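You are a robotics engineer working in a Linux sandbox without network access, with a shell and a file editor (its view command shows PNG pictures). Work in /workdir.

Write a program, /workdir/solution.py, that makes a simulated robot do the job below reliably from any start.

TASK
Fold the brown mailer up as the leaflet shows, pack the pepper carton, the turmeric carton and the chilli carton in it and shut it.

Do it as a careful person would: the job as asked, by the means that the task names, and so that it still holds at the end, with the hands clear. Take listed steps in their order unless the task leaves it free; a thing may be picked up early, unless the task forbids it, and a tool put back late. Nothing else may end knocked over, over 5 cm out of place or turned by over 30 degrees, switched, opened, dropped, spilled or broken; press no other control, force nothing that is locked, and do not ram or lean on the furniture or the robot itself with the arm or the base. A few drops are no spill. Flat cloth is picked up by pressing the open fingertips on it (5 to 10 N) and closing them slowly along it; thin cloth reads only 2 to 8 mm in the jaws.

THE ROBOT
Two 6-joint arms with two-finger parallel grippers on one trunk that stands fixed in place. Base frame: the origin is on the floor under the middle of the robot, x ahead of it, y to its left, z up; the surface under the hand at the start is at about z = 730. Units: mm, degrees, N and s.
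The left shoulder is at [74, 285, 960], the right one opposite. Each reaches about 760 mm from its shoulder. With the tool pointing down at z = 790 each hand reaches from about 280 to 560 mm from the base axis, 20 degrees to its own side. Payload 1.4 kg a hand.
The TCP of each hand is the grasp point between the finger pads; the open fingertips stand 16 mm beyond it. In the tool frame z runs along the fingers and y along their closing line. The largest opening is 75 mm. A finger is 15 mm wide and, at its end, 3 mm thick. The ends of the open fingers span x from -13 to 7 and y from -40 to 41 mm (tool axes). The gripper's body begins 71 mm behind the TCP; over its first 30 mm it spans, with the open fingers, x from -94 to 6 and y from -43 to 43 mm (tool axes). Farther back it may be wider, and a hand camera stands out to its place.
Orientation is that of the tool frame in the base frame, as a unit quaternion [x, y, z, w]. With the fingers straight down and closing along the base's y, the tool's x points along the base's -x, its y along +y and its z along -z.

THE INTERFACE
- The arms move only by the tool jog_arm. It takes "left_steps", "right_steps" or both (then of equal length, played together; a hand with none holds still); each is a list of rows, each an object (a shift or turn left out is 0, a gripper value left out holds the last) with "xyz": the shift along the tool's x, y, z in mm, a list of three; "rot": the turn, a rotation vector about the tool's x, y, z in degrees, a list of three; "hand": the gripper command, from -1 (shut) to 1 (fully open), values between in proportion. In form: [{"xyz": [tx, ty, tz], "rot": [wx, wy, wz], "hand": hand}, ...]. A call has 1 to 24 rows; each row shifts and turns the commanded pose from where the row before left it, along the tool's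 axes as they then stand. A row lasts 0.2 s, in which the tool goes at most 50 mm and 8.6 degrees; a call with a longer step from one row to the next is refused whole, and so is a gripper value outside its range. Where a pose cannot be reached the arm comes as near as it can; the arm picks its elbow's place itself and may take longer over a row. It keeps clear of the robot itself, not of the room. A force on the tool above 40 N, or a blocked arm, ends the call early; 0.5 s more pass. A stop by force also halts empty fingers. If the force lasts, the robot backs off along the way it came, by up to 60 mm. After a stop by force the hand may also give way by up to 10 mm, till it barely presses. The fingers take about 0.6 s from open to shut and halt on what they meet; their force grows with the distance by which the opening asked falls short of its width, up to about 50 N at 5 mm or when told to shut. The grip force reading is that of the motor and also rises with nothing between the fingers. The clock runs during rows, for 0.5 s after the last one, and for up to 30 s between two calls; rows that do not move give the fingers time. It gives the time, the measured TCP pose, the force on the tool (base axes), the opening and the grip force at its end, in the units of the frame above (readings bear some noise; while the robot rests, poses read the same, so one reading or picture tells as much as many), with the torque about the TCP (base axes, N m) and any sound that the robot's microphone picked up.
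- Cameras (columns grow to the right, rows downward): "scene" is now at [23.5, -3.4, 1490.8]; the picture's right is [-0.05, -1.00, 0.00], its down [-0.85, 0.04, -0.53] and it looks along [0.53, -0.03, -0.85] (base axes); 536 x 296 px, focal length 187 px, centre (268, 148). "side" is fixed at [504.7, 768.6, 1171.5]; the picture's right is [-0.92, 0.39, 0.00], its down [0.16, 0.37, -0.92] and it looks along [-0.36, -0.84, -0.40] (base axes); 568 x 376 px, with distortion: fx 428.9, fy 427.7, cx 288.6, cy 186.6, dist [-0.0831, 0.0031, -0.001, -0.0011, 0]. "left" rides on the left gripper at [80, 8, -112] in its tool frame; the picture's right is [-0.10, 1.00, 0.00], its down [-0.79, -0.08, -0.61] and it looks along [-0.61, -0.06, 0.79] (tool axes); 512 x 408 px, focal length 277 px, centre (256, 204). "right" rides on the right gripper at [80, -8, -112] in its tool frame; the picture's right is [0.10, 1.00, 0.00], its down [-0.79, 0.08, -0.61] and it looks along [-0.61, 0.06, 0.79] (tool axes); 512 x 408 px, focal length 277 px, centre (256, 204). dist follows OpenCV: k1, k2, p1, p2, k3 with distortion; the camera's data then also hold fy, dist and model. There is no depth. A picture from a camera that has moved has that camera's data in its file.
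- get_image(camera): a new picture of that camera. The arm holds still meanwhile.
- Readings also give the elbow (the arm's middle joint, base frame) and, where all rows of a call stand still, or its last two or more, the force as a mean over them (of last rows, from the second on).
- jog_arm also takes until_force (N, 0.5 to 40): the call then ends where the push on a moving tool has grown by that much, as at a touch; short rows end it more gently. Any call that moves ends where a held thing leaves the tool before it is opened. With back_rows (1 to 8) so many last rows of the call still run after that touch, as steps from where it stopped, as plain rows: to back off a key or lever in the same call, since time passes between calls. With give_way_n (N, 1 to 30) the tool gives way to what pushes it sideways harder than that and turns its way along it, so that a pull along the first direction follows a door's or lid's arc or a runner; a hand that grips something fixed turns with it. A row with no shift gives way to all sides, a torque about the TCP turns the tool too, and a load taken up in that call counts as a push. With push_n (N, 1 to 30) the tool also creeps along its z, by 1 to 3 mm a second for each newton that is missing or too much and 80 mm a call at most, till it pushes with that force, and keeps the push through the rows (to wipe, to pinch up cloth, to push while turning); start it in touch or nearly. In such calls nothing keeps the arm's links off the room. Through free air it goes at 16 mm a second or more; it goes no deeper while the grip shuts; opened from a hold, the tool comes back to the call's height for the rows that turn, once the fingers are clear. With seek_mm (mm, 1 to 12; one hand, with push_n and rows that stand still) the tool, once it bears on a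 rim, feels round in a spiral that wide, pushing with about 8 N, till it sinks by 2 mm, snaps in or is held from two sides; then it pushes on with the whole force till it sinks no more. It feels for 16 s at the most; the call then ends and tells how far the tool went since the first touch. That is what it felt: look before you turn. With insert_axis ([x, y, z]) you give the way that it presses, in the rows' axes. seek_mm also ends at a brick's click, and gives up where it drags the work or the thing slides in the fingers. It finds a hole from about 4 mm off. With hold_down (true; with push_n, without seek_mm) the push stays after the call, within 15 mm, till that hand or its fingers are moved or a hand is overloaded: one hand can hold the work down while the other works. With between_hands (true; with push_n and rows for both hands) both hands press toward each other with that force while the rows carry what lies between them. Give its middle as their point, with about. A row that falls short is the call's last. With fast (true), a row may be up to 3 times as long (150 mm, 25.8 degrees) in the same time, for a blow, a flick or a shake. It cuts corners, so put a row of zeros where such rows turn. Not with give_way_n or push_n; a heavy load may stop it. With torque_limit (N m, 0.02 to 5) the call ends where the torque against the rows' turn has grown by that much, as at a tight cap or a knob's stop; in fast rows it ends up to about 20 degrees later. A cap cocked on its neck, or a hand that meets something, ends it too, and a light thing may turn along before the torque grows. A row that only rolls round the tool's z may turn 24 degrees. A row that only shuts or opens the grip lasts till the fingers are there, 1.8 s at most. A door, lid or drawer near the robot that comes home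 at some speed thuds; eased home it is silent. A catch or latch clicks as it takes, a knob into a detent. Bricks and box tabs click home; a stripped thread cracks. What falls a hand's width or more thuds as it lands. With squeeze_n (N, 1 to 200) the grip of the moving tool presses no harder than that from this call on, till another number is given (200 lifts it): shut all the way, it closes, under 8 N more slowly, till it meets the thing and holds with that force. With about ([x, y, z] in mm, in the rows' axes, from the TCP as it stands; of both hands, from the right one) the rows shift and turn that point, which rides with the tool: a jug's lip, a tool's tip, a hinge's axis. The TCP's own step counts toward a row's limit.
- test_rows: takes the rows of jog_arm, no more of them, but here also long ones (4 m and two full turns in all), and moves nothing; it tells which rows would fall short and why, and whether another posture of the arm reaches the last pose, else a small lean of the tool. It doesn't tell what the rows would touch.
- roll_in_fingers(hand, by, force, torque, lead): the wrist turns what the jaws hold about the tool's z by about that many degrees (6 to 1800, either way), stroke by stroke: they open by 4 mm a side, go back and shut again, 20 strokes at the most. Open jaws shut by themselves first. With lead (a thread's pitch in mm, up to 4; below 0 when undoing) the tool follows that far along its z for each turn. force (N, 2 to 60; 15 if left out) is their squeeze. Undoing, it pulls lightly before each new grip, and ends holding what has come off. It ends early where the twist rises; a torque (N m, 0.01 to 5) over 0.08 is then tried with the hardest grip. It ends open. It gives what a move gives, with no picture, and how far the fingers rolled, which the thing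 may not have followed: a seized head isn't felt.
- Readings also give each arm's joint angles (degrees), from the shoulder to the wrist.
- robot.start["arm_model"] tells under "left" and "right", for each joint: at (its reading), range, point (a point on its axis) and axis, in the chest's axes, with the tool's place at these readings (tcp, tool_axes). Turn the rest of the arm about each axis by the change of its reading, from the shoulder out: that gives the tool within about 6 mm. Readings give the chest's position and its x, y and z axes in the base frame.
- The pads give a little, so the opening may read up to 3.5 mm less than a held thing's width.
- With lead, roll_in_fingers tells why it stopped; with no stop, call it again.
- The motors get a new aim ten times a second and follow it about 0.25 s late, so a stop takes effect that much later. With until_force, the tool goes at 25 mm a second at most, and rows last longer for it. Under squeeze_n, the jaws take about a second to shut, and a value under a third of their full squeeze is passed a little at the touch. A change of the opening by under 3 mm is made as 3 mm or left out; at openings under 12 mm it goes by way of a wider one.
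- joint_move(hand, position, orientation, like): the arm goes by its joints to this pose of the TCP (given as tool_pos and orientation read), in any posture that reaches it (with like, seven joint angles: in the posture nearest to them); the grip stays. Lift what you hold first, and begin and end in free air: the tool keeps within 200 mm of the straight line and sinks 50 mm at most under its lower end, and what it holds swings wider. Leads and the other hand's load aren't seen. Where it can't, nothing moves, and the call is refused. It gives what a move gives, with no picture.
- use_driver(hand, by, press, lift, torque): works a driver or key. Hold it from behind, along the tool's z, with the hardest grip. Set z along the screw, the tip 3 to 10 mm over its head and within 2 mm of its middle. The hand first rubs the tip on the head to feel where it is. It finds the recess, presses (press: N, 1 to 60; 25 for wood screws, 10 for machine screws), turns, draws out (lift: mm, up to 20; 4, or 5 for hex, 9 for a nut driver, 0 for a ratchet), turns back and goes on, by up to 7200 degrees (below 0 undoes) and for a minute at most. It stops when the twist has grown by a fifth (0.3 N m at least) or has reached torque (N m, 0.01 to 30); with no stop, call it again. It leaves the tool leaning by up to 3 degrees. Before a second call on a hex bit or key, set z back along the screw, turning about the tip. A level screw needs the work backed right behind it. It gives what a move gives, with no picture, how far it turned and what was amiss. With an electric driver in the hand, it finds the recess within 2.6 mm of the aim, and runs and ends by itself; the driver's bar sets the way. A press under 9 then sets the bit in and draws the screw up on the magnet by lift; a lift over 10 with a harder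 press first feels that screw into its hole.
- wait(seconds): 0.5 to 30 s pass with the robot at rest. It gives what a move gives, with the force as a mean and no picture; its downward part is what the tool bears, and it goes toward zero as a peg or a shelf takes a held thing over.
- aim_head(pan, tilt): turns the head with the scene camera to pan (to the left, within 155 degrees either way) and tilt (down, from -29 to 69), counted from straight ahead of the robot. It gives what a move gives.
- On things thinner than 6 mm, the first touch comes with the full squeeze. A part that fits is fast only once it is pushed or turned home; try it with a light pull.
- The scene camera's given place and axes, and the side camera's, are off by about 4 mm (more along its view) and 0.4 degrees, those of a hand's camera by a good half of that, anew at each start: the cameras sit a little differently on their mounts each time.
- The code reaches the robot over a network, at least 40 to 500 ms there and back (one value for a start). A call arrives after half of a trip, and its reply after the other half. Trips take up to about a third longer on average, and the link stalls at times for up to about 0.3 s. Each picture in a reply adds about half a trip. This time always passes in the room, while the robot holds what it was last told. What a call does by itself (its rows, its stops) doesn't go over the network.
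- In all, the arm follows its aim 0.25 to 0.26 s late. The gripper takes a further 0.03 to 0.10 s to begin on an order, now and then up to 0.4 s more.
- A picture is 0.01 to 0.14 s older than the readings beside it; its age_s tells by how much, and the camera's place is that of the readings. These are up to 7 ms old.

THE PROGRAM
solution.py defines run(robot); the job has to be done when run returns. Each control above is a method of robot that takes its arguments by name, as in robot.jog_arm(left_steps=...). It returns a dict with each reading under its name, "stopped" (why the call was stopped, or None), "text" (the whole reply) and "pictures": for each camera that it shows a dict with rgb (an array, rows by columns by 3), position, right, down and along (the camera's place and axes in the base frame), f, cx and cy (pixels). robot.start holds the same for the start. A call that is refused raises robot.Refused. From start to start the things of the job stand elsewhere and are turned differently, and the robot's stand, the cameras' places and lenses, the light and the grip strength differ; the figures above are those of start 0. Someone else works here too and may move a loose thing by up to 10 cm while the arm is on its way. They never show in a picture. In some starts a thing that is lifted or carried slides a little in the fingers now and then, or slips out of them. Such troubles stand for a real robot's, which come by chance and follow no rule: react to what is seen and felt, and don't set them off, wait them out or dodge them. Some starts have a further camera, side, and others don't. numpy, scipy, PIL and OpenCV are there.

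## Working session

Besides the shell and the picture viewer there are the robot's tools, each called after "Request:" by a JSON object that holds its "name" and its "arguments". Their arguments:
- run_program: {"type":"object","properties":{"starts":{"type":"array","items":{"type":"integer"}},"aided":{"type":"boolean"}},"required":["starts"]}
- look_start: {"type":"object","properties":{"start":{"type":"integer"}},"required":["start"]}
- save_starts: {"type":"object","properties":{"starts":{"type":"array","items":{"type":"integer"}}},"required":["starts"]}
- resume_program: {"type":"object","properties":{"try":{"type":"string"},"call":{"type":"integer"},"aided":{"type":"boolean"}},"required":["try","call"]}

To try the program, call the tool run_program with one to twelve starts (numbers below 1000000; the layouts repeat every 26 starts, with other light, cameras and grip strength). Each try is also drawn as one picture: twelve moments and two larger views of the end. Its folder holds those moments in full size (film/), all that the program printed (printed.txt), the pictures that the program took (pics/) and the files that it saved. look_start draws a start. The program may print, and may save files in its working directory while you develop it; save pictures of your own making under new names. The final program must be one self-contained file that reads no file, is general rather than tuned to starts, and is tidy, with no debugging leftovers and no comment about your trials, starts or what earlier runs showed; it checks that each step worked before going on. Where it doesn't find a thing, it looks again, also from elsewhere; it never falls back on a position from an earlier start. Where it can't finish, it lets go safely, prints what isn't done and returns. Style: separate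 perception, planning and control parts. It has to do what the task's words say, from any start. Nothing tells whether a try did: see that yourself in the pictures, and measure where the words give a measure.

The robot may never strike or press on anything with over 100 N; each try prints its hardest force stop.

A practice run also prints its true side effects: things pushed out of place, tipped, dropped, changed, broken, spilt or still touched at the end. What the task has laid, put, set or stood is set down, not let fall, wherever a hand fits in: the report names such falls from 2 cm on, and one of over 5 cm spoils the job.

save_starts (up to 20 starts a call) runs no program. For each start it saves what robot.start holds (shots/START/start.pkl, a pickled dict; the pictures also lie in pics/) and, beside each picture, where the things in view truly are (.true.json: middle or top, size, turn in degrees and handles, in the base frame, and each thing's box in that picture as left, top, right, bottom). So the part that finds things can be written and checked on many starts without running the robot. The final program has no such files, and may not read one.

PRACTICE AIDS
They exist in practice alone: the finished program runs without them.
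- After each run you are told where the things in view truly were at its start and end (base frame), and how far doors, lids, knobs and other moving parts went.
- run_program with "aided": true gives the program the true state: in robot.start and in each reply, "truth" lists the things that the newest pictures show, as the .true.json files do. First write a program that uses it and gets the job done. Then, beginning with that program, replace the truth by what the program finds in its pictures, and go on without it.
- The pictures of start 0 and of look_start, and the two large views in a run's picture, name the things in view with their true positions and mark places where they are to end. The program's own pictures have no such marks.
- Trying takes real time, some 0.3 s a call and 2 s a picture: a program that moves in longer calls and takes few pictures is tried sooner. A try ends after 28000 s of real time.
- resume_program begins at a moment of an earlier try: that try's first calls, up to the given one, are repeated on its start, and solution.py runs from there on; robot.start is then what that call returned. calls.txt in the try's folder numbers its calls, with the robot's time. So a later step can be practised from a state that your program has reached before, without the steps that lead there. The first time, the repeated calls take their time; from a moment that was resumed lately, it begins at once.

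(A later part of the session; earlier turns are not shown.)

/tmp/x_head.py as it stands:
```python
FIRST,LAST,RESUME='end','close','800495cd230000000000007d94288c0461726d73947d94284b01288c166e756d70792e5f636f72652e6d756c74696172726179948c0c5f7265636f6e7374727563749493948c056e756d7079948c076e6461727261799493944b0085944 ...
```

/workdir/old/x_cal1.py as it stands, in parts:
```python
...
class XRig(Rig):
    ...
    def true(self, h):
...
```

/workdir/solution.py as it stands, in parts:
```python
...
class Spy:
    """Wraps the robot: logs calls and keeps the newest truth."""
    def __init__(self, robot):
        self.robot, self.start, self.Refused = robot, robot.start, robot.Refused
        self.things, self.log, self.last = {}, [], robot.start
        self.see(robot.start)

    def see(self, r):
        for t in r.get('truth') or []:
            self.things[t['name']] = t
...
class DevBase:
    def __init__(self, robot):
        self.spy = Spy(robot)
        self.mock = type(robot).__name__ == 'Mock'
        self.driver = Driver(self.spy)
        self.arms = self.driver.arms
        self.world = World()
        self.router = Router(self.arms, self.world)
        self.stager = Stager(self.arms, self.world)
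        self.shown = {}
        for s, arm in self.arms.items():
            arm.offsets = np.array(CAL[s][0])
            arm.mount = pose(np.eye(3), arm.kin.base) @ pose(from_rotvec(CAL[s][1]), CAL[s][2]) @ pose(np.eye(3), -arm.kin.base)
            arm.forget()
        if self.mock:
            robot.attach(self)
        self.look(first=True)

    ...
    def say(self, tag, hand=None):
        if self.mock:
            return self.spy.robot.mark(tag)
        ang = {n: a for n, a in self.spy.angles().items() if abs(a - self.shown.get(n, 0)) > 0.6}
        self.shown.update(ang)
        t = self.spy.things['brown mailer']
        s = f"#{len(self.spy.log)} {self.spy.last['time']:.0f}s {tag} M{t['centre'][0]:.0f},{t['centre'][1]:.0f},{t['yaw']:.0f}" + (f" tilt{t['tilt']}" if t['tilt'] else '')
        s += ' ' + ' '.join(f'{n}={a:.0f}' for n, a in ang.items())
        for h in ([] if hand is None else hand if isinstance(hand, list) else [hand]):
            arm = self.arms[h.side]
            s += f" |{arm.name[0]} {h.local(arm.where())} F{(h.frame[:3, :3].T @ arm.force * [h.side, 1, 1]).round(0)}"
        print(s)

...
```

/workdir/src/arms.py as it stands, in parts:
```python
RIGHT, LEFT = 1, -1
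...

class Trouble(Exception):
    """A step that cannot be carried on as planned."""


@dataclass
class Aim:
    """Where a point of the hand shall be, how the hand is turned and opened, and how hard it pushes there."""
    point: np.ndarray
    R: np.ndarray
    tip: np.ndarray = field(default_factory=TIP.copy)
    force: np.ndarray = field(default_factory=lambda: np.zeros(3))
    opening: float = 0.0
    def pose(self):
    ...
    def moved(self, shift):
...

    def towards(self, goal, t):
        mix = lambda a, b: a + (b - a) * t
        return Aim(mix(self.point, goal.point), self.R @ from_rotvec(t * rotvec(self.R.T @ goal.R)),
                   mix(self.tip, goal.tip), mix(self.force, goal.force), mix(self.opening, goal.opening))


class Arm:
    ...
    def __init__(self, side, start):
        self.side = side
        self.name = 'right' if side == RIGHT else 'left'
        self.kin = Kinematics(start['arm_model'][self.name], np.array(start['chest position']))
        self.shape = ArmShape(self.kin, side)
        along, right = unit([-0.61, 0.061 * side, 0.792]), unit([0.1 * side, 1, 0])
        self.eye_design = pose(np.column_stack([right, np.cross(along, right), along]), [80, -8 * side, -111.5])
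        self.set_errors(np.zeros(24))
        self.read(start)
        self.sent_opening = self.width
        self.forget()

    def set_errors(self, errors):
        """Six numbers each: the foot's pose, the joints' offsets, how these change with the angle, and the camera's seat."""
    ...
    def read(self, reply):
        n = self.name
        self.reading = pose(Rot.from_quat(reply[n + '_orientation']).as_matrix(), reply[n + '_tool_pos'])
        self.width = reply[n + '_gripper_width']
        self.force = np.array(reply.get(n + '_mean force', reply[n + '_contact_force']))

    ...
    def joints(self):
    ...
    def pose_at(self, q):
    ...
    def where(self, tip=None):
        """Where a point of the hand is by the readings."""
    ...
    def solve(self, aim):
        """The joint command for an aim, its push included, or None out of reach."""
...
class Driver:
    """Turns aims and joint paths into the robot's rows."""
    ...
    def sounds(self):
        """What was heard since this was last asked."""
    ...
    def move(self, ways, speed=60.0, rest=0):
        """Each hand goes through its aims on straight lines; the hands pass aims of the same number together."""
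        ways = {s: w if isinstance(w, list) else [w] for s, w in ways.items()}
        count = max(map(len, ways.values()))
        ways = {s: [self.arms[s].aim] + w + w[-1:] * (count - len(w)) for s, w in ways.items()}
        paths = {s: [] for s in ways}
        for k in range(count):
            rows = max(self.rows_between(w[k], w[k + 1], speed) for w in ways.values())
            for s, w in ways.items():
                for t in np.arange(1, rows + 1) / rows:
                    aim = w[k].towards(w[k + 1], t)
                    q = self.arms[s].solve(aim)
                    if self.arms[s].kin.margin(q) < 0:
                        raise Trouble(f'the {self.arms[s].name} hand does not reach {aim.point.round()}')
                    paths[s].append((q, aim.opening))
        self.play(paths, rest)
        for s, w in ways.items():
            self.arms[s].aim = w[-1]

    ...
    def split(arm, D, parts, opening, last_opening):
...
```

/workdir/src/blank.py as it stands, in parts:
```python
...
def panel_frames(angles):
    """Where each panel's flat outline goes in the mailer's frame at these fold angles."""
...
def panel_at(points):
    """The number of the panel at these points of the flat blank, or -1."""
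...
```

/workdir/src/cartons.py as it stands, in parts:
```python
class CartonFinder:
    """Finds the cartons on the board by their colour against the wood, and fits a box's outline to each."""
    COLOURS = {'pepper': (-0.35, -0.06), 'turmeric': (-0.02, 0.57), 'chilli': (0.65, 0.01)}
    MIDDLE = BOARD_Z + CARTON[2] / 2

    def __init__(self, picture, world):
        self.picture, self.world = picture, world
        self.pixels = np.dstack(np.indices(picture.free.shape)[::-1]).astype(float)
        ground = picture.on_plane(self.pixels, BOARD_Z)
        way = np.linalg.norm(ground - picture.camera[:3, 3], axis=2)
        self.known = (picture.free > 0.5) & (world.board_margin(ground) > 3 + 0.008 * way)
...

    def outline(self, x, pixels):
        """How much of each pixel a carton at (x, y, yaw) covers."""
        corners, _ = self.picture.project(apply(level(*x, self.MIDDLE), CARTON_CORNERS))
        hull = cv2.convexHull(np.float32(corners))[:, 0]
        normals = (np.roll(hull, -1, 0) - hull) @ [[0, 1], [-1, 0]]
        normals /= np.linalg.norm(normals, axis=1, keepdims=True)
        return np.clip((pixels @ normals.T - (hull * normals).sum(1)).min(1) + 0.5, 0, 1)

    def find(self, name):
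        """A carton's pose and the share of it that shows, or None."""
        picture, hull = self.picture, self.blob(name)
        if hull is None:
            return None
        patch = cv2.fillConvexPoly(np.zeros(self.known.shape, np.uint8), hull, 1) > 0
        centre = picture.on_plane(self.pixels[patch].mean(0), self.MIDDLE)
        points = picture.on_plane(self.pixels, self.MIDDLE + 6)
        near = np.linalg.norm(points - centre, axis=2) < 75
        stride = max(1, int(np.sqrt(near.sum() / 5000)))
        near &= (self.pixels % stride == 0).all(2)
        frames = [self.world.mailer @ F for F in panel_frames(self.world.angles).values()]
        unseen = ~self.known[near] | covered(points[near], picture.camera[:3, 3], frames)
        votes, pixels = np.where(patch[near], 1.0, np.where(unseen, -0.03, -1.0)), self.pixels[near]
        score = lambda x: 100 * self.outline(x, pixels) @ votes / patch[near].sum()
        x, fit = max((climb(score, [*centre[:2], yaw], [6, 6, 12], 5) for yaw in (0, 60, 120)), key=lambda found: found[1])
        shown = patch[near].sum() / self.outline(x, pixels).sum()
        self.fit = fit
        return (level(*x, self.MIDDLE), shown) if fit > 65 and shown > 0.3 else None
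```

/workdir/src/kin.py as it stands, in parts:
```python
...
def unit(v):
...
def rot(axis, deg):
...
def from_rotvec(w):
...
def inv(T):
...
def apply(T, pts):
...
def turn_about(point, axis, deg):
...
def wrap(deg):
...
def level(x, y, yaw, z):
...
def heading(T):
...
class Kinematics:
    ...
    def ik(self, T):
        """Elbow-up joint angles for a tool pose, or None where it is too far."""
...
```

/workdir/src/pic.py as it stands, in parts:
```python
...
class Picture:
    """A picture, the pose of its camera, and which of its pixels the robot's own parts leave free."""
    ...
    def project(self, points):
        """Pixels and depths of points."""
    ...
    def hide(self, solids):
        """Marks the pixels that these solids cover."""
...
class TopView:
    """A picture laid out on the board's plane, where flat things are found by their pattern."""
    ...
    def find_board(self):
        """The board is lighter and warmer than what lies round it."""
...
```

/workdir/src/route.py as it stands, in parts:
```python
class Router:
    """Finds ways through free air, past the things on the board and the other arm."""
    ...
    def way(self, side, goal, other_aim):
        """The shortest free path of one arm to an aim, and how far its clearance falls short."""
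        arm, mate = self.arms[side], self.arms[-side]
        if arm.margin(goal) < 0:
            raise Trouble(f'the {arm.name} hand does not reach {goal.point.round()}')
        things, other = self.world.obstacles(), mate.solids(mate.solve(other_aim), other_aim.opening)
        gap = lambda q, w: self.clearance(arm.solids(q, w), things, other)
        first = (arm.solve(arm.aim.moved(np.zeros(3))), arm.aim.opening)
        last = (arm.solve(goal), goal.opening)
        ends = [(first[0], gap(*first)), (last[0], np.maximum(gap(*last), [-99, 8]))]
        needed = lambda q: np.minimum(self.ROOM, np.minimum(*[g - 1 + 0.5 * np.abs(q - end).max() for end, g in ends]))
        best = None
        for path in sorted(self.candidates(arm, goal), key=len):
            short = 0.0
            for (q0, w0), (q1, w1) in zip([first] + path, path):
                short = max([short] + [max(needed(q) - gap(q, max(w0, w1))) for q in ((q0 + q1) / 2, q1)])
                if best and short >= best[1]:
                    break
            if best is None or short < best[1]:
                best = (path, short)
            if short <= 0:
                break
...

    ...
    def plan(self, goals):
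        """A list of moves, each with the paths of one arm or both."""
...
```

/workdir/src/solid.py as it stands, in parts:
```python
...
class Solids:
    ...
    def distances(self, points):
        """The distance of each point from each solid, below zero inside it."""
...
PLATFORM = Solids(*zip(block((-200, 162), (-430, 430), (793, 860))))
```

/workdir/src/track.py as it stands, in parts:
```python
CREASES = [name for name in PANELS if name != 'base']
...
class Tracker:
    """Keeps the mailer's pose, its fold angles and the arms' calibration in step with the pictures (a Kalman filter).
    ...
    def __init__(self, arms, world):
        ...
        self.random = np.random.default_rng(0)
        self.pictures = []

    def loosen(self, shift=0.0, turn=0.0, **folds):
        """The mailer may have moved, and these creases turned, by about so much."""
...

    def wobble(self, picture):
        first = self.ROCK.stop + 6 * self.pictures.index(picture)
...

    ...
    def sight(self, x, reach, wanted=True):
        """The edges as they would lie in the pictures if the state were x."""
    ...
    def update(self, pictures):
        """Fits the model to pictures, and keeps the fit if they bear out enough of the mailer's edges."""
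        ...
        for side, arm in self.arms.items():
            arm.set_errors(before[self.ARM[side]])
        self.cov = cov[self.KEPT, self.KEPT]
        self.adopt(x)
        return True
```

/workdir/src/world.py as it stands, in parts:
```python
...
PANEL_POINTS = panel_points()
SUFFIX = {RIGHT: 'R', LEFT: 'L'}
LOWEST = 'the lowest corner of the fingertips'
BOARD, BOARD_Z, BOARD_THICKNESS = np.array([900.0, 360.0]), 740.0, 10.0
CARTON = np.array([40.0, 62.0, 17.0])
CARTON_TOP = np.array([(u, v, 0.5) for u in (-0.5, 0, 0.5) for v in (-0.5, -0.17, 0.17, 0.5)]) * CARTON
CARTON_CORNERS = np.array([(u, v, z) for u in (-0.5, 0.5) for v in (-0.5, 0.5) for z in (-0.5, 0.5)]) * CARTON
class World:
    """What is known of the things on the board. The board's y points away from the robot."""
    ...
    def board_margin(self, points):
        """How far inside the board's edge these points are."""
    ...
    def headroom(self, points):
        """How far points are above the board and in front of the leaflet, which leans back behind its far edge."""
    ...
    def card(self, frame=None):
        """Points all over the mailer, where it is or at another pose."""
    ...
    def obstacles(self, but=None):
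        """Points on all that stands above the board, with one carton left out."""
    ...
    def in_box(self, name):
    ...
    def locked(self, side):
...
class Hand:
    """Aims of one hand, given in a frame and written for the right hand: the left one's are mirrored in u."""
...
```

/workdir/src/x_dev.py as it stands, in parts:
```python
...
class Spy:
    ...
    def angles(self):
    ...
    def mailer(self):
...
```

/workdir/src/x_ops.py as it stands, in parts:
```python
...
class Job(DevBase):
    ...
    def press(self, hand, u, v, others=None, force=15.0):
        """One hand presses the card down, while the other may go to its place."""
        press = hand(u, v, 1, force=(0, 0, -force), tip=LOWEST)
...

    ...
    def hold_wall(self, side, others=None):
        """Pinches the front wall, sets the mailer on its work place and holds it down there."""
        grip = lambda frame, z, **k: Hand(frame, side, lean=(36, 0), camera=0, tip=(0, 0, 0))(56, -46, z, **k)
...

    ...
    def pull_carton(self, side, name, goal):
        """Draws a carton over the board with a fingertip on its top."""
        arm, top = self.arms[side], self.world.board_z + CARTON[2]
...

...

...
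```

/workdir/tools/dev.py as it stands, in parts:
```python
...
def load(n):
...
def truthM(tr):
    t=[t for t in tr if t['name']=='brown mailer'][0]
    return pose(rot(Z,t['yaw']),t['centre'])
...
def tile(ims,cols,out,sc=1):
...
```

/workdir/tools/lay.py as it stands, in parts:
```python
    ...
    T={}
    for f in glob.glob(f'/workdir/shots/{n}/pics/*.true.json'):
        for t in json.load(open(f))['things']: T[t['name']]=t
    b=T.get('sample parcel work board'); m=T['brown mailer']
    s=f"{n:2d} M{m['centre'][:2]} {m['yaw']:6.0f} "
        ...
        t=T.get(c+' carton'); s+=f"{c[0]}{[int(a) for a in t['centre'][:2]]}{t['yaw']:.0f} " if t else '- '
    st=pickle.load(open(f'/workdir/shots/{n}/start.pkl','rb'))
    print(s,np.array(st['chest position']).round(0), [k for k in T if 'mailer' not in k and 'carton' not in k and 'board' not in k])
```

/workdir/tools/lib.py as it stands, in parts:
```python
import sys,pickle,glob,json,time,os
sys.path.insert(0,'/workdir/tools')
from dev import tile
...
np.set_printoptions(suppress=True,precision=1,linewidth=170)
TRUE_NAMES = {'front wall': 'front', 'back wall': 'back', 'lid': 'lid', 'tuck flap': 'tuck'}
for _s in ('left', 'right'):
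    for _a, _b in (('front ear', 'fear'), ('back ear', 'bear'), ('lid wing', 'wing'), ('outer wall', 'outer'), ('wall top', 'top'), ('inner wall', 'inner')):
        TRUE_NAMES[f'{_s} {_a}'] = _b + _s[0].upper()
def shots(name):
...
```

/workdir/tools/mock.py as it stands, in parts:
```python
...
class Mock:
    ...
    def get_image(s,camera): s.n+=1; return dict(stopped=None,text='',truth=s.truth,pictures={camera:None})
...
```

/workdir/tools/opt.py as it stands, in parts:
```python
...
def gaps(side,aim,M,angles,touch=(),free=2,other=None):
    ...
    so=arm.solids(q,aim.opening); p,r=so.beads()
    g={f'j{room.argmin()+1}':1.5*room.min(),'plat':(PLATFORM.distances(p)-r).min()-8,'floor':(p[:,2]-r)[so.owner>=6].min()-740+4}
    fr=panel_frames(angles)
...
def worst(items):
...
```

```bash
cd /workdir && python3 - <<'P'
s=open('src/cartons.py').read()
s=s.replace('''    def outline(self, x, pixels):
        """How much of each pixel a carton at (x, y, yaw) covers."""
        corners, _ = self.picture.project(apply(level(*x, self.MIDDLE), CARTON_CORNERS))
        hull = cv2.convexHull(np.float32(corners))[:, 0]
''','''    def outline(self, x):
        corners, _ = self.picture.project(apply(level(*x, self.MIDDLE), CARTON_CORNERS))
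        return cv2.convexHull(np.float32(corners))[:, 0]

    def cover(self, x, pixels):
        """How much of each pixel a carton at (x, y, yaw) covers."""
        hull = self.outline(x)
''').replace("self.outline(x, pixels) @ votes","self.cover(x, pixels) @ votes")
s=s.replace('''        shown = patch[near].sum() / self.outline(x, pixels).sum()
        self.fit = fit
        return (level(*x, self.MIDDLE), shown) if fit > 65 and shown > 0.3 else None
''','''        shown = patch.sum() / cv2.contourArea(self.outline(x))
        doubt = np.sqrt(self.pixel_area[patch].mean()) + 40 * max(0.0, 0.8 - shown) + 0.2 * max(0.0, 88 - fit)
        return (doubt, level(*x, self.MIDDLE)) if fit > 60 and shown > 0.2 else None
''').replace('''"""A carton's pose and the share of it that shows, or None."""''','''"""By how many millimetres a carton's pose may be off, and that pose; or None."""''')
s+='''

class Eyes:
    """Takes pictures and keeps the world up to date with them."""

    def __init__(self, robot, arms, world):
        self.robot, self.arms, self.world = robot, arms, world
        self.tracker = Tracker(arms, world)

    def picture(self, side=None):
        """A picture from a hand's camera, or from the head's."""
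        arm = self.arms.get(side)
        name = arm.name if arm else 'scene'
        picture = Picture(self.robot.get_image(camera=name)['pictures'][name], arm)
        picture.hide(PLATFORM)
        for other in self.arms.values():
            picture.hide(other.solids(other.joints(), other.width))
        return picture

    def find_blank(self, scene):
        """Looks all over the head's picture for the board and the flat blank."""
        view = TopView(scene, BOARD_Z)
        if self.world.board is None:
            self.world.board, _ = view.find_board()
        self.world.mailer = view.find_blank(self.world)[0] @ pose(p=Z)
        self.tracker.loosen(6, 2)
        return self.tracker.update([scene])

    def find_mailer(self, scene):
        """Tries places ever farther from where the mailer was last seen."""
        last, cov = self.world.mailer, self.tracker.cov.copy()
        self.tracker.loosen(14, 9)
        for shift in sorted(np.mgrid[-120:121:40, -120:121:40, :1].reshape(3, -1).T, key=np.linalg.norm)[:37]:
            self.world.mailer = pose(last[:3, :3], last[:3, 3] + shift)
            if self.tracker.update([scene]):
                return True
        self.world.mailer, self.tracker.cov = last, cov
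        return False

    def find_cartons(self, pictures, names=CartonFinder.COLOURS):
        """Notes the cartons that these pictures show, and tells by how much each may be off."""
        finders, doubts = [CartonFinder(picture, self.world) for picture in pictures], {}
        for name in names:
            if found := [sight for finder in finders if (sight := finder.find(name))]:
                doubts[name], self.world.cartons[name] = min(found, key=lambda sight: sight[0])
        return doubts
'''
open('src/cartons.py','w').write(s)
P
cat > src/stage.py <<'P'


def way_between(first, last, count):
    """Poses along a straight, evenly turning way over the board."""
    turn = wrap(heading(last) - heading(first))
    return [pose(rot(Z, turn * t) @ first[:3, :3], first[:3, 3] + (last - first)[:3, 3] * t) for t in np.linspace(0, 1, count)]


class Stager:
    """Picks places on the board, and how the hands stand there so that they keep clear of things and of the robot."""
    TIPS = 6
    BEST_PLACE, OVERHANG = np.array([378.0, 8.0]), 16.0
    LANES = np.array([(u, v, 0) for u in range(100, 201, 20) for v in range(110, 191, 20)]
                     + [(s * u, v, 0) for s in (-1, 1) for u in range(190, 271, 20) for v in range(-45, 26, 14)])

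    def __init__(self, arms, world):
        self.arms, self.world = arms, world

    def room(self, side, aim, things):
        """The least clearance of an arm at an aim, its joints' limits included."""
        arm = self.arms[side]
        q = arm.solve(replace(aim, force=np.zeros(3)))
        margin = arm.kin.margin(q)
        if margin < -20:
            return margin
        solids = arm.solids(q, aim.opening)
        beads, sizes = solids.beads()
        each = solids.distances(things).min(1, initial=99)
        each[:self.TIPS] += 5
        floor = (self.world.headroom(beads) - sizes)[solids.owner >= self.TIPS].min() + 4
        return min(1.5 * margin, floor, (PLATFORM.distances(beads) - sizes).min() - 8, each.min())

    def work_place(self):
        """Where the blank faces the robot, with the right corner of its front wall just over the board's near edge."""
        board, corner = self.world.board, apply(level(0, 0, -90, 0), [70, -87, 0])
        line = apply(board, [(along, -BOARD[1] / 2 - self.OVERHANG, 0) for along in range(-400, 401)]) - corner
        return level(*line[np.argmin((line[:, :2] - self.BEST_PLACE) ** 2 @ [2, 1]), :2], -90, BOARD_Z + 1)

    def taken_ground(self, goal):
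        """Points on the board that the blank passes on its way to a goal, or the fingers as they slide under it there."""
        points = [self.world.card(frame) for frame in way_between(self.world.mailer, goal, 9)] + [apply(goal, self.LANES)]
        return cKDTree(np.concatenate(points)[:, :2])

    def in_the_way(self, goal):
        ground = self.taken_ground(goal)
        return [name for name, T in self.world.cartons.items() if ground.query(apply(T, CARTON_TOP)[:, :2])[0].min() < 14]

    def nearer_hand(self, name):
        return min(self.arms, key=lambda side: np.linalg.norm(self.arms[side].kin.base - self.world.cartons[name][:3, 3]))

    def free_spot(self, side, name, ground=None):
        """A place on the board to which a carton can be drawn straight, and where the hand can take it however it lies."""
        start, base = self.world.cartons[name][:2, 3], self.arms[side].kin.base[:2]
        spots = np.mgrid[200:720:10, -460:461:10].reshape(2, -1).T.astype(float)
        others = [apply(T, CARTON_TOP) for other, T in self.world.cartons.items() if other != name]
        things = cKDTree(np.concatenate([self.world.card()] + others)[:, :2])
        lines = start + (spots - start)[:, None] * np.linspace(0.1, 1, 10)[:, None]
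        length = np.linalg.norm(spots - start, axis=1)
        needs = [self.world.board_margin(spots) - 42, length - 30, things.query(lines)[0].min(1) - min(42, things.query(start)[0] - 4)]
        if ground:
            needs.append(ground.query(spots)[0] - 60)
        wishes = [spots[:, 0] - 320, 515 - np.linalg.norm(spots - base, axis=1), things.query(spots)[0] - 70]
        score = 10 * np.minimum(needs, 0).sum(0) + np.minimum(np.min(wishes, 0), 25) * (0.3 if ground else 1) - 0.06 * length
        return spots[np.argmax(score)]

    def carton_pull(self, side, name, goal):
        """A fingertip on a carton's top, where it lies and at its goal."""
        top, things = BOARD_Z + CARTON[2], self.world.obstacles(but=name)
        first, last = np.array([[*self.world.cartons[name][:2, 3], top], [*goal, top]])

        def finger(point, lean, camera):
            out = point - self.arms[side].kin.base
            aim = Hand(level(*point[:2], np.degrees(np.arctan2(out[1], out[0])) - 90, top), side, lean, camera, LOWEST)(0, 0, 0)
            room = min(self.room(side, aim.moved(z * Z), things) for z in (-6, 30))
            return min(room, 14) - 0.05 * np.hypot(*lean) - 0.02 * abs(camera + 90), aim

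        leans = [(u, v) for u in (0, -25, 25) for v in range(-60, 41, 10)]
        ends = first, last + unit(last - first) * (6 + 0.12 * np.linalg.norm(last - first))
        pairs = [[max((finger(end, lean, camera) for lean in leans), key=lambda f: f[0]) for end in ends] for camera in (-90, -30, -150, 10)]
        return [aim for _, aim in max(pairs, key=lambda pair: min(pair[0][0], pair[1][0]))]

    def carton_hold(self, side, frame, lean, opening):
        return Hand(frame, side, lean=(0, -lean), camera=-90, opening=opening)(0, -3, -2)

    def carton_grip(self, side, name):
        """How far the hand leans, and its aim, to take a carton across its width; None where there is no room for it."""
        things, options = self.world.obstacles(but=name), []
        for lean in (22, 27, 32, 37):
            for half in (0, 180):
                aim = self.carton_hold(side, self.world.cartons[name] @ pose(rot(Z, half)), lean, 66)
                room = min(self.room(side, aim.moved(z * Z), things) for z in (0, 45))
                options.append((min(room, 12) - 0.1 * abs(lean - 34), lean, aim))
        room, *grip = max(options, key=lambda option: option[0])
        return grip if room > 4 else None

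    def drag(self, goal):
        """The way of the blank in one stroke towards a goal, and of the two fingertips that press on it."""
        first, turn = self.world.mailer, wrap(heading(goal) - heading(self.world.mailer))
        pivot = pose(p=[0, 60, 0])
        strokes = int(np.ceil(abs(turn) / 50 + 1e-6))
        frames = [F @ inv(pivot) for F in way_between(first @ pivot, goal @ pivot, 6 * strokes + 1)[:7]]
        across = frames[3][1, :3]
        ring = 12 * np.array([(np.cos(a), np.sin(a), 0) for a in np.arange(8) * np.pi / 4])
        things, options = self.world.obstacles(), []
        for v in (0, 30, 60, 100, 140):
            for half in (110, 95, 80, 65):
                for camera in (-70, -40):
                    spots = {s: v * Y - s * half * across for s in self.arms}
                    if any((panel_at(spot + ring) < 0).any() for spot in spots.values()):
                        continue
                    ways = {s: [Hand(level(*apply(F, spot)[:2], -90, BOARD_Z + 1), s, (0, -6), camera, (7, 0, 16))(0, 0, 1) for F in frames]
                            for s, spot in spots.items()}
                    ends = [(s, way[k]) for s, way in ways.items() for k in (0, -1)]
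                    room = min(min(self.room(s, aim, things), self.world.board_margin(aim.point) - 12) for s, aim in ends)
                    options.append((min(room, 12) + 0.06 * half - 0.01 * v + 0.002 * -camera, ways))
        return frames[-1], max(options, key=lambda option: option[0])[1]

    def viewpoint(self, side, frame, spot, lean, camera, distance):
        """An aim at which a spot of a frame lies in the clear upper part of a hand's picture."""
        return Hand(frame, side, lean, camera, np.array([80, -8, -112]) + distance * unit([-0.36, 0.03, 0.93]), 75)(*spot)

    def aside(self, side):
        """A hand out of the head's view of the board."""
        return Hand(level(300, 0, -90, BOARD_Z), side, lean=(10, -10), opening=75)(430, -20, 240)
P
cat > src/strokes.py <<'P'


@dataclass
class Key:
    """An aim of the working hand, and the crease angles to expect when it is there."""
    aim: Aim
    angles: dict = field(default_factory=dict)


def polar(hand, hinge, out):
    """Aims about a level crease: radius, fold angle and the push that the crease needs."""
    hinge, out = np.array([*hinge, 0.0]), np.array([*out, 0.0])

    def at(radius, angle, push=0.0, **style):
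        c, s = np.cos(np.radians(angle)), np.sin(np.radians(angle))
        return hand(*(hinge + radius * (c * out + s * Z)), force=push * (c * Z - s * out), **style)
    return at


class Strokes:
    """The ways of the fingers for each fold, laid out on the mailer as it was last seen.

    Card springs back to a little over half of its fold, so each crease is folded almost flat to leave it square."""

    def __init__(self, world):
        self.world = world

    def hand(self, side, **style):
        return Hand(self.world.mailer, side, **style)

    def press(self, side, u, v, lean, camera):
        return self.hand(side, lean=lean, camera=camera, tip=LOWEST)(u, v, 1, force=(0, 0, -15))

    def wall_grip(self, side, u, lean, frame=None):
        """The front wall between the fingers."""
        return Hand(self.world.mailer if frame is None else frame, side, (lean, 0), 0, (0, 0, 0))(u, -46, 37)

    def tipped(self, aim, side, angle):
        """An aim that rides with the mailer as this is tipped over its bottom edge on one side."""
        T = turn_about(apply(self.world.mailer, [side * 85, 0, 0]), self.world.mailer[:3, 1], side * angle)
        return replace(aim, point=apply(T, aim.point) + 2 * Z, R=T[:3, :3] @ aim.R, force=np.zeros(3))

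    def front_wall(self):
        """Under the corner that overhangs the board; up and over; and back."""
        hand = self.hand(RIGHT, lean=(5, -16), camera=0, tip=(2, 0, 16))
        at = polar(hand, (70, -46), (0, -1))
        fold = lambda *angles: [Key(at(39, angle), {'front': angle}) for angle in angles]
        return ([Key(hand(70, -114, 18)), Key(hand(70, -112, -9)), Key(hand(70, -87, -8))] + fold(10, 32, 55),
                fold(75, 95, 115, 135, 148, 158), fold(140, 115, 90) + [Key(at(45, 60), {'front': 88})])

    def behind_back(self, radius, angle, push, lean, back, lid=0):
        at = polar(self.hand(RIGHT, camera=-90, tip=(4, 0, 16)), (52, 46), (0, 1))
        return Key(at(radius, angle, push, lean=lean), {'back': back, 'lid': lid})

    def under_lid(self, u, v, z, lean=(54, -4), back=0, lid=0, wing=0):
        return Key(self.hand(RIGHT, lean=lean, camera=-90, tip=(4, 0, 16))(u, v, z), {'back': back, 'lid': lid, 'wingR': wing})

    def back_wall(self):
        """From under the wing up to square and back a little; then over until the lid lies on the base; and away."""
        under, behind = self.under_lid, self.behind_back
        lift = [under(78, 149, 12, (54, -4), 12, 5, 28), under(54, 143, 28, (54, -2), 25, 8, 44), under(52, 128, 56, (53, 2), 38, 12, 40),
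                under(52, 104, 76, (52, 6), 52, 16, 28)]
        rise = [behind(78, 66, 2, (50, 10), 62, 12), behind(76, 85, 2.2, (46, 12), 80, 14), behind(75, 105, 2.5, (40, 10), 100, 10)]
        rest = [behind(74, 114, 2.5, (36, 8), 110, 6), behind(76, 85, 0, (46, 12), 80), behind(78, 62, 0, (50, 10), 62), under(52, 110, 50, (52, 6), 55, 0, 25)]
        over = [behind(72, 125, 3, (30, 6), 120, 8), behind(60, 143, 4, (20, 3), 140, 6), behind(48, 156, 6, (14, 0), 152), behind(46, 164, 8, (12, 0), 158, -5)]
        away = [behind(48, 140, 0, (24, 5), 135), behind(46, 110, 0, (42, 10), 108), behind(44, 85, 0, (48, 14), 86), behind(44, 60, 0, (48, 14), 85),
                under(135, 78, 45, (48, 14), 85, 0, 18)]
        return lift + rise + rest, rise + over, away

    def raise_back(self):
        """In behind the back wall from the right, up till it stands square, and out again."""
        back, wing = self.world.angles['back'], self.world.angles['wingR']
        outside, behind = self.under_lid(150, 96, 20, (52, 10), back, 0, wing), self.behind_back
        return [outside, behind(50, 22, 0, (52, 10), back), behind(46, 55, 0, (48, 14), 66), behind(44, 86, 3, (48, 14), 92),
                behind(44, 55, 0, (48, 14), 84), self.under_lid(140, 82, 40, (48, 14), 84, 0, wing)]

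    def ear(self, side, wall):
        """A fingertip's way round an ear's crease, and away. The back wall gives as its ear is pressed onto it."""
        rest, ear, keys = self.world.angles[wall], wall[0] + 'ear', []
        if wall == 'front':
            v, table = -73, [(-45, rest, 34, (28, -3), 0), (0, rest, 36, (32, -3), 0), (45, rest, 38, (38, 0), 0), (90, rest, 40, (38, 0), 0),
                             (130, rest, 41, (34, 0), -10), (168, rest, 39, (32, 0), -20)]
        else:
            v, table = 70, [(-48, rest, 29, (42, 8), -90), (0, rest + 2, 29, (44, 4), -90), (45, 84, 29, (50, -14), -92),
                            (90, 78, 29, (44, -38), -96), (125, 66, 29, (8, -46), -96), (158, 54, 29, (6, -46), -96)]
        for angle, tilt, radius, lean, camera in table:
            frame = panel_frames({wall: tilt, ear + 'R': angle})[ear + 'R']
            aim = self.hand(side, lean=lean, camera=camera)(*apply(frame, [83 + radius, v, -4]), force=frame[:3, 2] * max(angle, 0) / 70)
            keys.append(Key(aim, {wall: tilt, ear + SUFFIX[side]: max(angle, 0)}))
        return keys, [keys[4], Key(keys[4].aim.backed(60), {wall: rest if wall == 'front' else 68, ear + SUFFIX[side]: 90})]

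    def side_wall(self, side):
        """The inner finger's way under a side flap, up and over; then both fingers close on the double wall."""
        hand, S = self.hand(side, camera=-90, lean=(45, -10)), SUFFIX[side]

        def key(outer, over, lean, opening=0.0):
            frame = panel_frames({'outerR': outer, 'topR': over / 2, 'innerR': over / 2})['innerR']
            aim = hand(*apply(frame, [178, -6, -2]), force=frame[:3, 2] * min(over, 80) / 35, lean=lean, opening=opening, tip=(0, opening / 2 + 1, 16))
            return Key(aim, {'outer' + S: outer, 'top' + S: over / 2, 'inner' + S: over / 2})

        under = [hand(228, -10, 24), hand(214, -10, 7), hand(180, -8, 7)]
        roll = [key(8, 6, (45, -10)), key(22, 20, (45, -14)), key(45, 41, (42, -20)), key(68, 60, (34, -26), 20), key(85, 80, (24, -28), 50),
                key(86, 110, (20, -28), 50)]
        shut = [Key(hand(79, -6, 27, lean=(10, -28), opening=26)), Key(self.wall_clamp(side, 0, 22, u=81)),
                Key(self.wall_clamp(side), {'outer' + S: 90, 'top' + S: 82, 'inner' + S: 98})]
        return under, roll, shut

    def wall_clamp(self, side, tilt=0, opening=0, force=(0, 0, 0), u=83):
        """A side wall between the fingers; tilted inwards they press its foot home."""
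        return self.hand(side, camera=-90, lean=(-tilt, -28))(u, -6, 26, opening=opening, force=force)

    def lid_frame(self, slope, back=None):
        """The frame of the lid's crease: u along it, z along the lid and v out of its outer face."""
        back = np.radians(self.world.angles['back'] if back is None else back)
        return self.world.mailer @ pose(rot(X, slope - 90), [0, 46 + 52 * np.cos(back), 52 * np.sin(back)])

    def lid_hand(self, side, slope):
        return Hand(self.lid_frame(slope), side, lean=(70, 0), camera=0)

    def lid_grip(self, side, slope, opening=0.0):
        """The lid between the fingers, from its side."""
        return self.lid_hand(side, slope)(59, 0, 29, opening=opening)

    def lid_release(self, side, slope):
        """The front finger gives way to the wing as it springs back, and the hand draws off sideways."""
        hand = self.lid_hand(side, slope)
        wide, out = hand(59, 2, 29, tip=(0, -28, 16), opening=56), hand.frame[:3, 1]
        return [hand(59, 0, 29), wide, wide.backed(45).moved(4 * out), wide.backed(75).moved(8 * out)]

    def wing(self, side, slope):
        """The back finger's way round a wing's crease; it ends with the wing squeezed flat onto the lid."""
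        hand, wing = self.lid_hand(side, slope), 'wing' + SUFFIX[side]

        def key(angle, radius, opening):
            c, s = np.cos(np.radians(angle)), np.sin(np.radians(angle))
            push = max(angle, 0) / 55 * (opening > 30)
            return Key(hand(77 + radius * c + 2 * s, 2 * c - radius * s, 44 - max(angle - 90, 0) / 7, force=(-push * s, -push * c, 0),
                            tip=(0, opening / 2 + 1, 16), opening=opening), {wing: max(angle, 0)})

        return [key(-40, 32, 50), key(0, 32, 50), key(45, 32, 52), key(90, 32, 56), key(125, 31, 52), key(150, 27, 34), key(165, 22, 16),
                Key(self.lid_grip(side, slope), {wing: 172})]

    def tuck(self, side, slope, tuck, opening, lean=0, push=0.0, inward=0.0):
        """The front finger on the tuck's outer face, with the other finger behind the lid."""
        lid, c, s = self.lid_frame(slope), np.cos(np.radians(tuck)), np.sin(np.radians(tuck))
        point = apply(lid, [0, 2 * c - 33 * s, 90 - inward + 33 * c + 2 * s])
        hand = Hand(pose(self.world.mailer[:3, :3] @ rot(X, lean), point), side, (25, 0), 0, (7, opening / 2 + 1, 16), opening)
        return Key(replace(hand(12, 0, 0), force=-push * lid[:3, :3] @ [0, c, s]), {'lid': slope - self.world.angles['back'], 'tuck': max(tuck, 0)})

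    def lid_top(self, side, slope, opening, lean, force):
        """The back finger on the lid's outer face."""
        frame = pose(self.world.mailer[:3, :3] @ rot(X, lean), apply(self.lid_frame(slope), [0, 1.5, 58]))
        aim = Hand(frame, side, (25, 0), 0, (7, -opening / 2 - 1, 16), opening)(12, 0, 0)
        return Key(replace(aim, force=-force * Z), {'lid': slope - self.world.angles['back'], 'tuck': 92})
P
python3 - <<'P'
s=open('/workdir/src/arms.py').read()
s=s.replace('''    def towards(self, goal, t):''','''    def backed(self, way):
        return self.moved(-way * self.R[:, 2])

    def opened(self, opening):
        return replace(self, opening=float(opening))

    def towards(self, goal, t):''')
open('/workdir/src/arms.py','w').write(s)
P
```

```text
(no output)
```

```bash
cd /workdir && cat > src/job.py <<'P'


class Worker:
    """The moves and looks that all steps are made of."""
    FLAT_VIEWS = [((62, 40, 0), (8, -12), -60, 310), ((95, 40, 0), (5, -14), 0, 270), ((62, 40, 0), (20, 10), -90, 240),
                  ((62, 40, 0), (45, -5), -90, 260), ((62, 40, 0), (12, -33), -96, 250), ((62, 40, 0), (35, 0), -140, 260),
                  ((62, 40, 0), (32, 0), 0, 250)]
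    BOX_VIEWS = [((40, 15, 45), (14, -20), -55, 300), ((30, 15, 45), (42, -8), -20, 290), ((35, 15, 45), (16, -36), -96, 290),
                 ((45, 15, 45), (45, -8), -90, 290)]

    def __init__(self, robot):
        self.robot, self.world, self.driver = robot, World(), Driver(robot)
        self.arms, self.move = self.driver.arms, self.driver.move
        self.eyes, self.strokes = Eyes(robot, self.arms, self.world), Strokes(self.world)
        self.router, self.stager = Router(self.arms, self.world), Stager(self.arms, self.world)
        self.holder = None

    def reach(self, goals):
        for paths in self.router.plan(goals):
            self.driver.play(paths)
            for side in paths:
                self.arms[side].aim = goals[side]

    def stroke(self, side, keys, speed=60.0, rest=0):
        self.eyes.tracker.loosen(**{crease: 9.0 for key in keys for crease in key.angles})
        self.move({side: [key.aim for key in keys]}, speed, rest)
        for key in keys:
            self.world.angles.update(key.angles)

    def press(self, side, aim, others=None):
        """One hand presses the card down, while the other may go to its place."""
        self.reach({side: aim.backed(20), **(others or {})})
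        self.move({side: [aim.backed(3), aim]}, 45)

    def withdraw(self, side, way, through=()):
        """Draws a hand back along its fingers, or more upwards where it has to."""
        arm = self.arms[side]
        last = through[-1] if through else arm.aim
        aims = [last.moved(part * way * unit(lift * Z - last.R[:, 2])) for part in (1, 0.6, 0.3) for lift in (0, 1, 9)]
        self.move({side: [*through, next((aim for aim in aims if arm.margin(aim) > 1), aims[-1])]}, 110)

    def let_go(self, side, opening=30.0):
        arm = self.arms[side]
        self.holder = None if self.holder == side else self.holder
        self.withdraw(side, 50, [arm.aim.backed(0), arm.aim.backed(0).opened(max(opening, arm.aim.opening))])

    def go_to_view(self, view, sides, frame=None):
        """Brings these hands to a viewpoint, and tells which of them got there."""
        frame = level(*self.world.mailer[:2, 3], -90, BOARD_Z) if frame is None else frame
        frame[0, 3] = max(frame[0, 3], 300)
        goals = {side: self.stager.viewpoint(side, frame, *view) for side in sides}
        for some in [sides] + [[side] for side in sides if len(sides) > 1]:
            try:
                self.reach({side: goals[side] for side in some})
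                return some
            except NoWay:
                continue
        return []

    def free_hands(self):
        return [side for side in self.arms if side != self.holder]

    def views(self):
        return self.BOX_VIEWS if self.world.angles['back'] > 30 else self.FLAT_VIEWS[:4]

    def look(self, shift=6.0, turn=3.0):
        """Looks at the mailer with the free hands, from more viewpoints where the first ones do not bear the model out."""
        tracker, pictures = self.eyes.tracker, []
        tracker.loosen(shift, turn, **dict.fromkeys(CREASES, 1.5))
        for view in self.views():
            pictures += [self.eyes.picture(side) for side in self.go_to_view(view, self.free_hands())]
            if len(pictures) > 1:
                if tracker.update(pictures):
                    return pictures
                tracker.loosen(12, 6)
        raise Trouble('the mailer is not where it was')

    def calibrate(self, views):
        """Looks at the resting mailer from several postures, to learn where the hands truly are."""
        pictures = []
        for view in views:
            taken = [self.eyes.picture(side) for side in self.go_to_view(view, self.free_hands())]
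            pictures += [picture for picture in taken if self.eyes.tracker.update([picture])]
        if len({picture.arm.side for picture in pictures}) < 2:
            raise Trouble('the hands do not see the mailer')
        return pictures

    def survey(self):
        """Finds the mailer from the head, with the hands out of the way."""
        self.reach({side: self.stager.aside(side) for side in self.arms})
        for pan, tilt in ((0, 58), (-20, 50), (20, 66)):
            self.robot.aim_head(pan=pan, tilt=tilt)
            scene = self.eyes.picture()
            if (self.eyes.find_blank if self.world.angles['back'] < 30 else self.eyes.find_mailer)(scene):
                return scene
        raise Trouble('the mailer is not found')

    def recover(self):
        """Frees the hands and finds the mailer again."""
        self.clear_hands()
        try:
            self.look(12, 6)
        except Trouble:
            self.survey()
            self.look()

    def clear_hands(self):
        for side in sorted(self.arms, key=lambda side: side == self.holder):
            if self.stager.room(side, self.arms[side].aim, self.world.obstacles()) < 12 or self.arms[side].aim.point[2] < BOARD_Z + 30:
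                self.let_go(side, 45)
        self.holder = None

    def ensure(self, what, done, action, tries=3):
        """Acts until the pictures show that a step is done."""
        for _ in range(tries):
            if done():
                return
            try:
                action()
            except Trouble as trouble:
                print(f'While {what}: {trouble}.')
                self.recover()
        if not done():
            raise Failure(what)


class Job(Worker):
    """The steps of the leaflet, in their order."""
    LID_SLOPE, TUCK_SLOPE = 94.0, 118.0

    def work(self):
        angles = self.world.angles
        self.get_ready()
        self.ensure('folding the front wall up', lambda: angles['front'] > 72, self.fold_front)
        self.ensure('folding the back wall up', lambda: angles['back'] > 52, self.fold_back)
        for side in (LEFT, RIGHT):
            self.ensure('folding the ears in', lambda: not self.open_ears(side), lambda: self.fold_ears(side))
        for side in (RIGHT, LEFT):
            self.ensure('rolling the side walls in', lambda: self.world.locked(side), lambda: self.roll_side(side), 4)
        for name in CartonFinder.COLOURS:
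            self.ensure(f'packing the {name} carton', lambda: self.world.in_box(name), lambda: self.pack(name), 5)
        self.ensure('shutting the lid', self.is_shut, self.shut_lid)

    def get_ready(self):
        self.ensure('looking for the blank', lambda: self.eyes.tracker.knows_arms(), self.first_look)

    def first_look(self):
        pictures = [self.survey()]
        pictures += [picture for side in self.arms if self.eyes.tracker.update([picture := self.eyes.picture(side)])]
        self.eyes.find_cartons(pictures + self.calibrate(self.FLAT_VIEWS[:2]))

    def lay_blank(self, goal):
        def placed():
            D = inv(goal) @ self.world.mailer
            return abs(D[0, 3] - D[1, 3]) < 7 and np.hypot(*D[:2, 3]) < 15 and abs(heading(D)) < 4

        self.ensure('clearing the board', lambda: not self.stager.in_the_way(goal), lambda: self.clear_way(goal), 8)
        self.ensure('laying the blank straight', placed, lambda: self.drag(goal), 8)

    def clear_way(self, goal):
        name = self.stager.in_the_way(goal)[0]
        side = self.stager.nearer_hand(name)
        self.pull_carton(side, name, self.stager.free_spot(side, name, self.stager.taken_ground(goal)))

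    def drag(self, goal):
        end, ways = self.stager.drag(goal)
        self.reach({side: way[0].moved(21 * Z) for side, way in ways.items()})
        for side, way in ways.items():
            pulls = [replace(b, force=-8 * Z + 3 * unit(b.point - a.point)) for a, b in zip(way, way[1:])]
            ways[side] = [way[0].moved(2 * Z), replace(way[0], force=-8 * Z)] + pulls
        self.move(ways, 45, rest=2)
        self.move({side: way[-1].moved(25 * Z) for side, way in ways.items()}, 100)
        self.world.mailer = end
        self.look(8, 4)

    def fold_front(self):
        self.lay_blank(self.stager.work_place())
        if not self.eyes.tracker.knows_arms(closely=True):
            self.calibrate(self.FLAT_VIEWS[1:])
        under, over, away = self.strokes.front_wall()
        self.press(LEFT, self.strokes.press(LEFT, -10, 24, (30, 15), -44), {RIGHT: under[0].aim})
        self.stroke(RIGHT, under[1:], 40)
        self.stroke(RIGHT, over, rest=1)
        self.stroke(RIGHT, away, 100)
        self.withdraw(LEFT, 40)
        self.look()

    def fold_back(self):
        strokes = self.strokes
        beside = [strokes.under_lid(*point).aim for point in ((142, 150, 22), (138, 150, 7), (100, 150, 6))]
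        grip = strokes.wall_grip(LEFT, 40, 15)
        self.reach({LEFT: grip.opened(36).moved(44 * Z), RIGHT: beside[0]})
        self.move({LEFT: [grip.opened(36), grip]}, rest=2)
        self.move({LEFT: [strokes.tipped(grip, LEFT, 10)] * 2, RIGHT: beside[1:]})
        self.move({LEFT: [grip, grip.opened(30), grip.opened(30).moved(44 * Z)]})
        lift, over, away = strokes.back_wall()
        self.press(LEFT, strokes.press(LEFT, 66, -8, (40, -6), -140))
        self.stroke(RIGHT, lift, 70)
        flap = strokes.press(LEFT, 130, -10, (40, -8), -140)
        self.move({LEFT: [strokes.press(LEFT, 78, -14, (40, -8), -140).moved(13 * Z), flap.moved(11 * Z), flap]}, 70)
        self.stroke(RIGHT, over[:4], 80)
        self.stroke(RIGHT, over[4:], 40)
        self.driver.wait(8)
        self.stroke(RIGHT, away, 100)
        self.withdraw(LEFT, 50)
        self.eyes.tracker.loosen(front=5, bearL=9, bearR=9)
        self.look(10, 5)

    def hold_wall(self, side):
        """Pinches the front wall, sets the mailer on its work place and holds it down there."""
        if self.holder == side:
            return
        if self.holder:
            self.let_go(self.holder)
        grip, place = self.strokes.wall_grip(side, 56, 36), self.stager.work_place()
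        self.reach({side: grip.opened(40).backed(50)})
        self.holder, held = side, self.strokes.wall_grip(side, 56, 36, place)
        self.move({side: [grip.opened(40), grip]}, rest=2)
        self.move({side: [held, replace(held, force=-8 * Z)]}, 40)
        self.world.mailer, self.world.angles['front'] = place, 90.0
        self.look()

    def open_ears(self, side):
        return [wall for wall in ('back', 'front') if self.world.angles[wall[0] + 'ear' + SUFFIX[side]] < 72]

    def fold_ears(self, side):
        self.hold_wall(-side)
        for wall in self.open_ears(side):
            keys, away = self.strokes.ear(side, wall)
            self.reach({side: keys[0].aim.backed(35)})
            self.stroke(side, keys, 70, rest=2)
            self.stroke(side, away, 100)
        self.look(3, 2)

    def roll_side(self, side):
        if self.holder != -side:
            self.hold_wall(-side)
        if side == RIGHT and self.world.angles['back'] < 84:
            keys = self.strokes.raise_back()
            self.reach({side: keys[0].aim})
            self.stroke(side, keys[1:], 70)
        held, (under, roll, shut) = self.arms[-side].aim, self.strokes.side_wall(side)
        self.reach({side: under[0]})
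        self.move({side: under[1:] + [roll[0].aim, roll[1].aim], -side: [self.strokes.tipped(held, -side, 8)] * 2 + [held.backed(0), held]}, 50)
        self.stroke(side, roll[2:], 70)
        self.stroke(side, shut, 40, rest=3)
        self.let_go(-side)
        self.holder = side
        self.driver.sounds()
        for tilt in (13, 18, 23, 28):
            self.move({side: self.strokes.wall_clamp(side, tilt, force=(2, 0, -10))}, rest=1)
            if 'click' in self.driver.sounds():
                break
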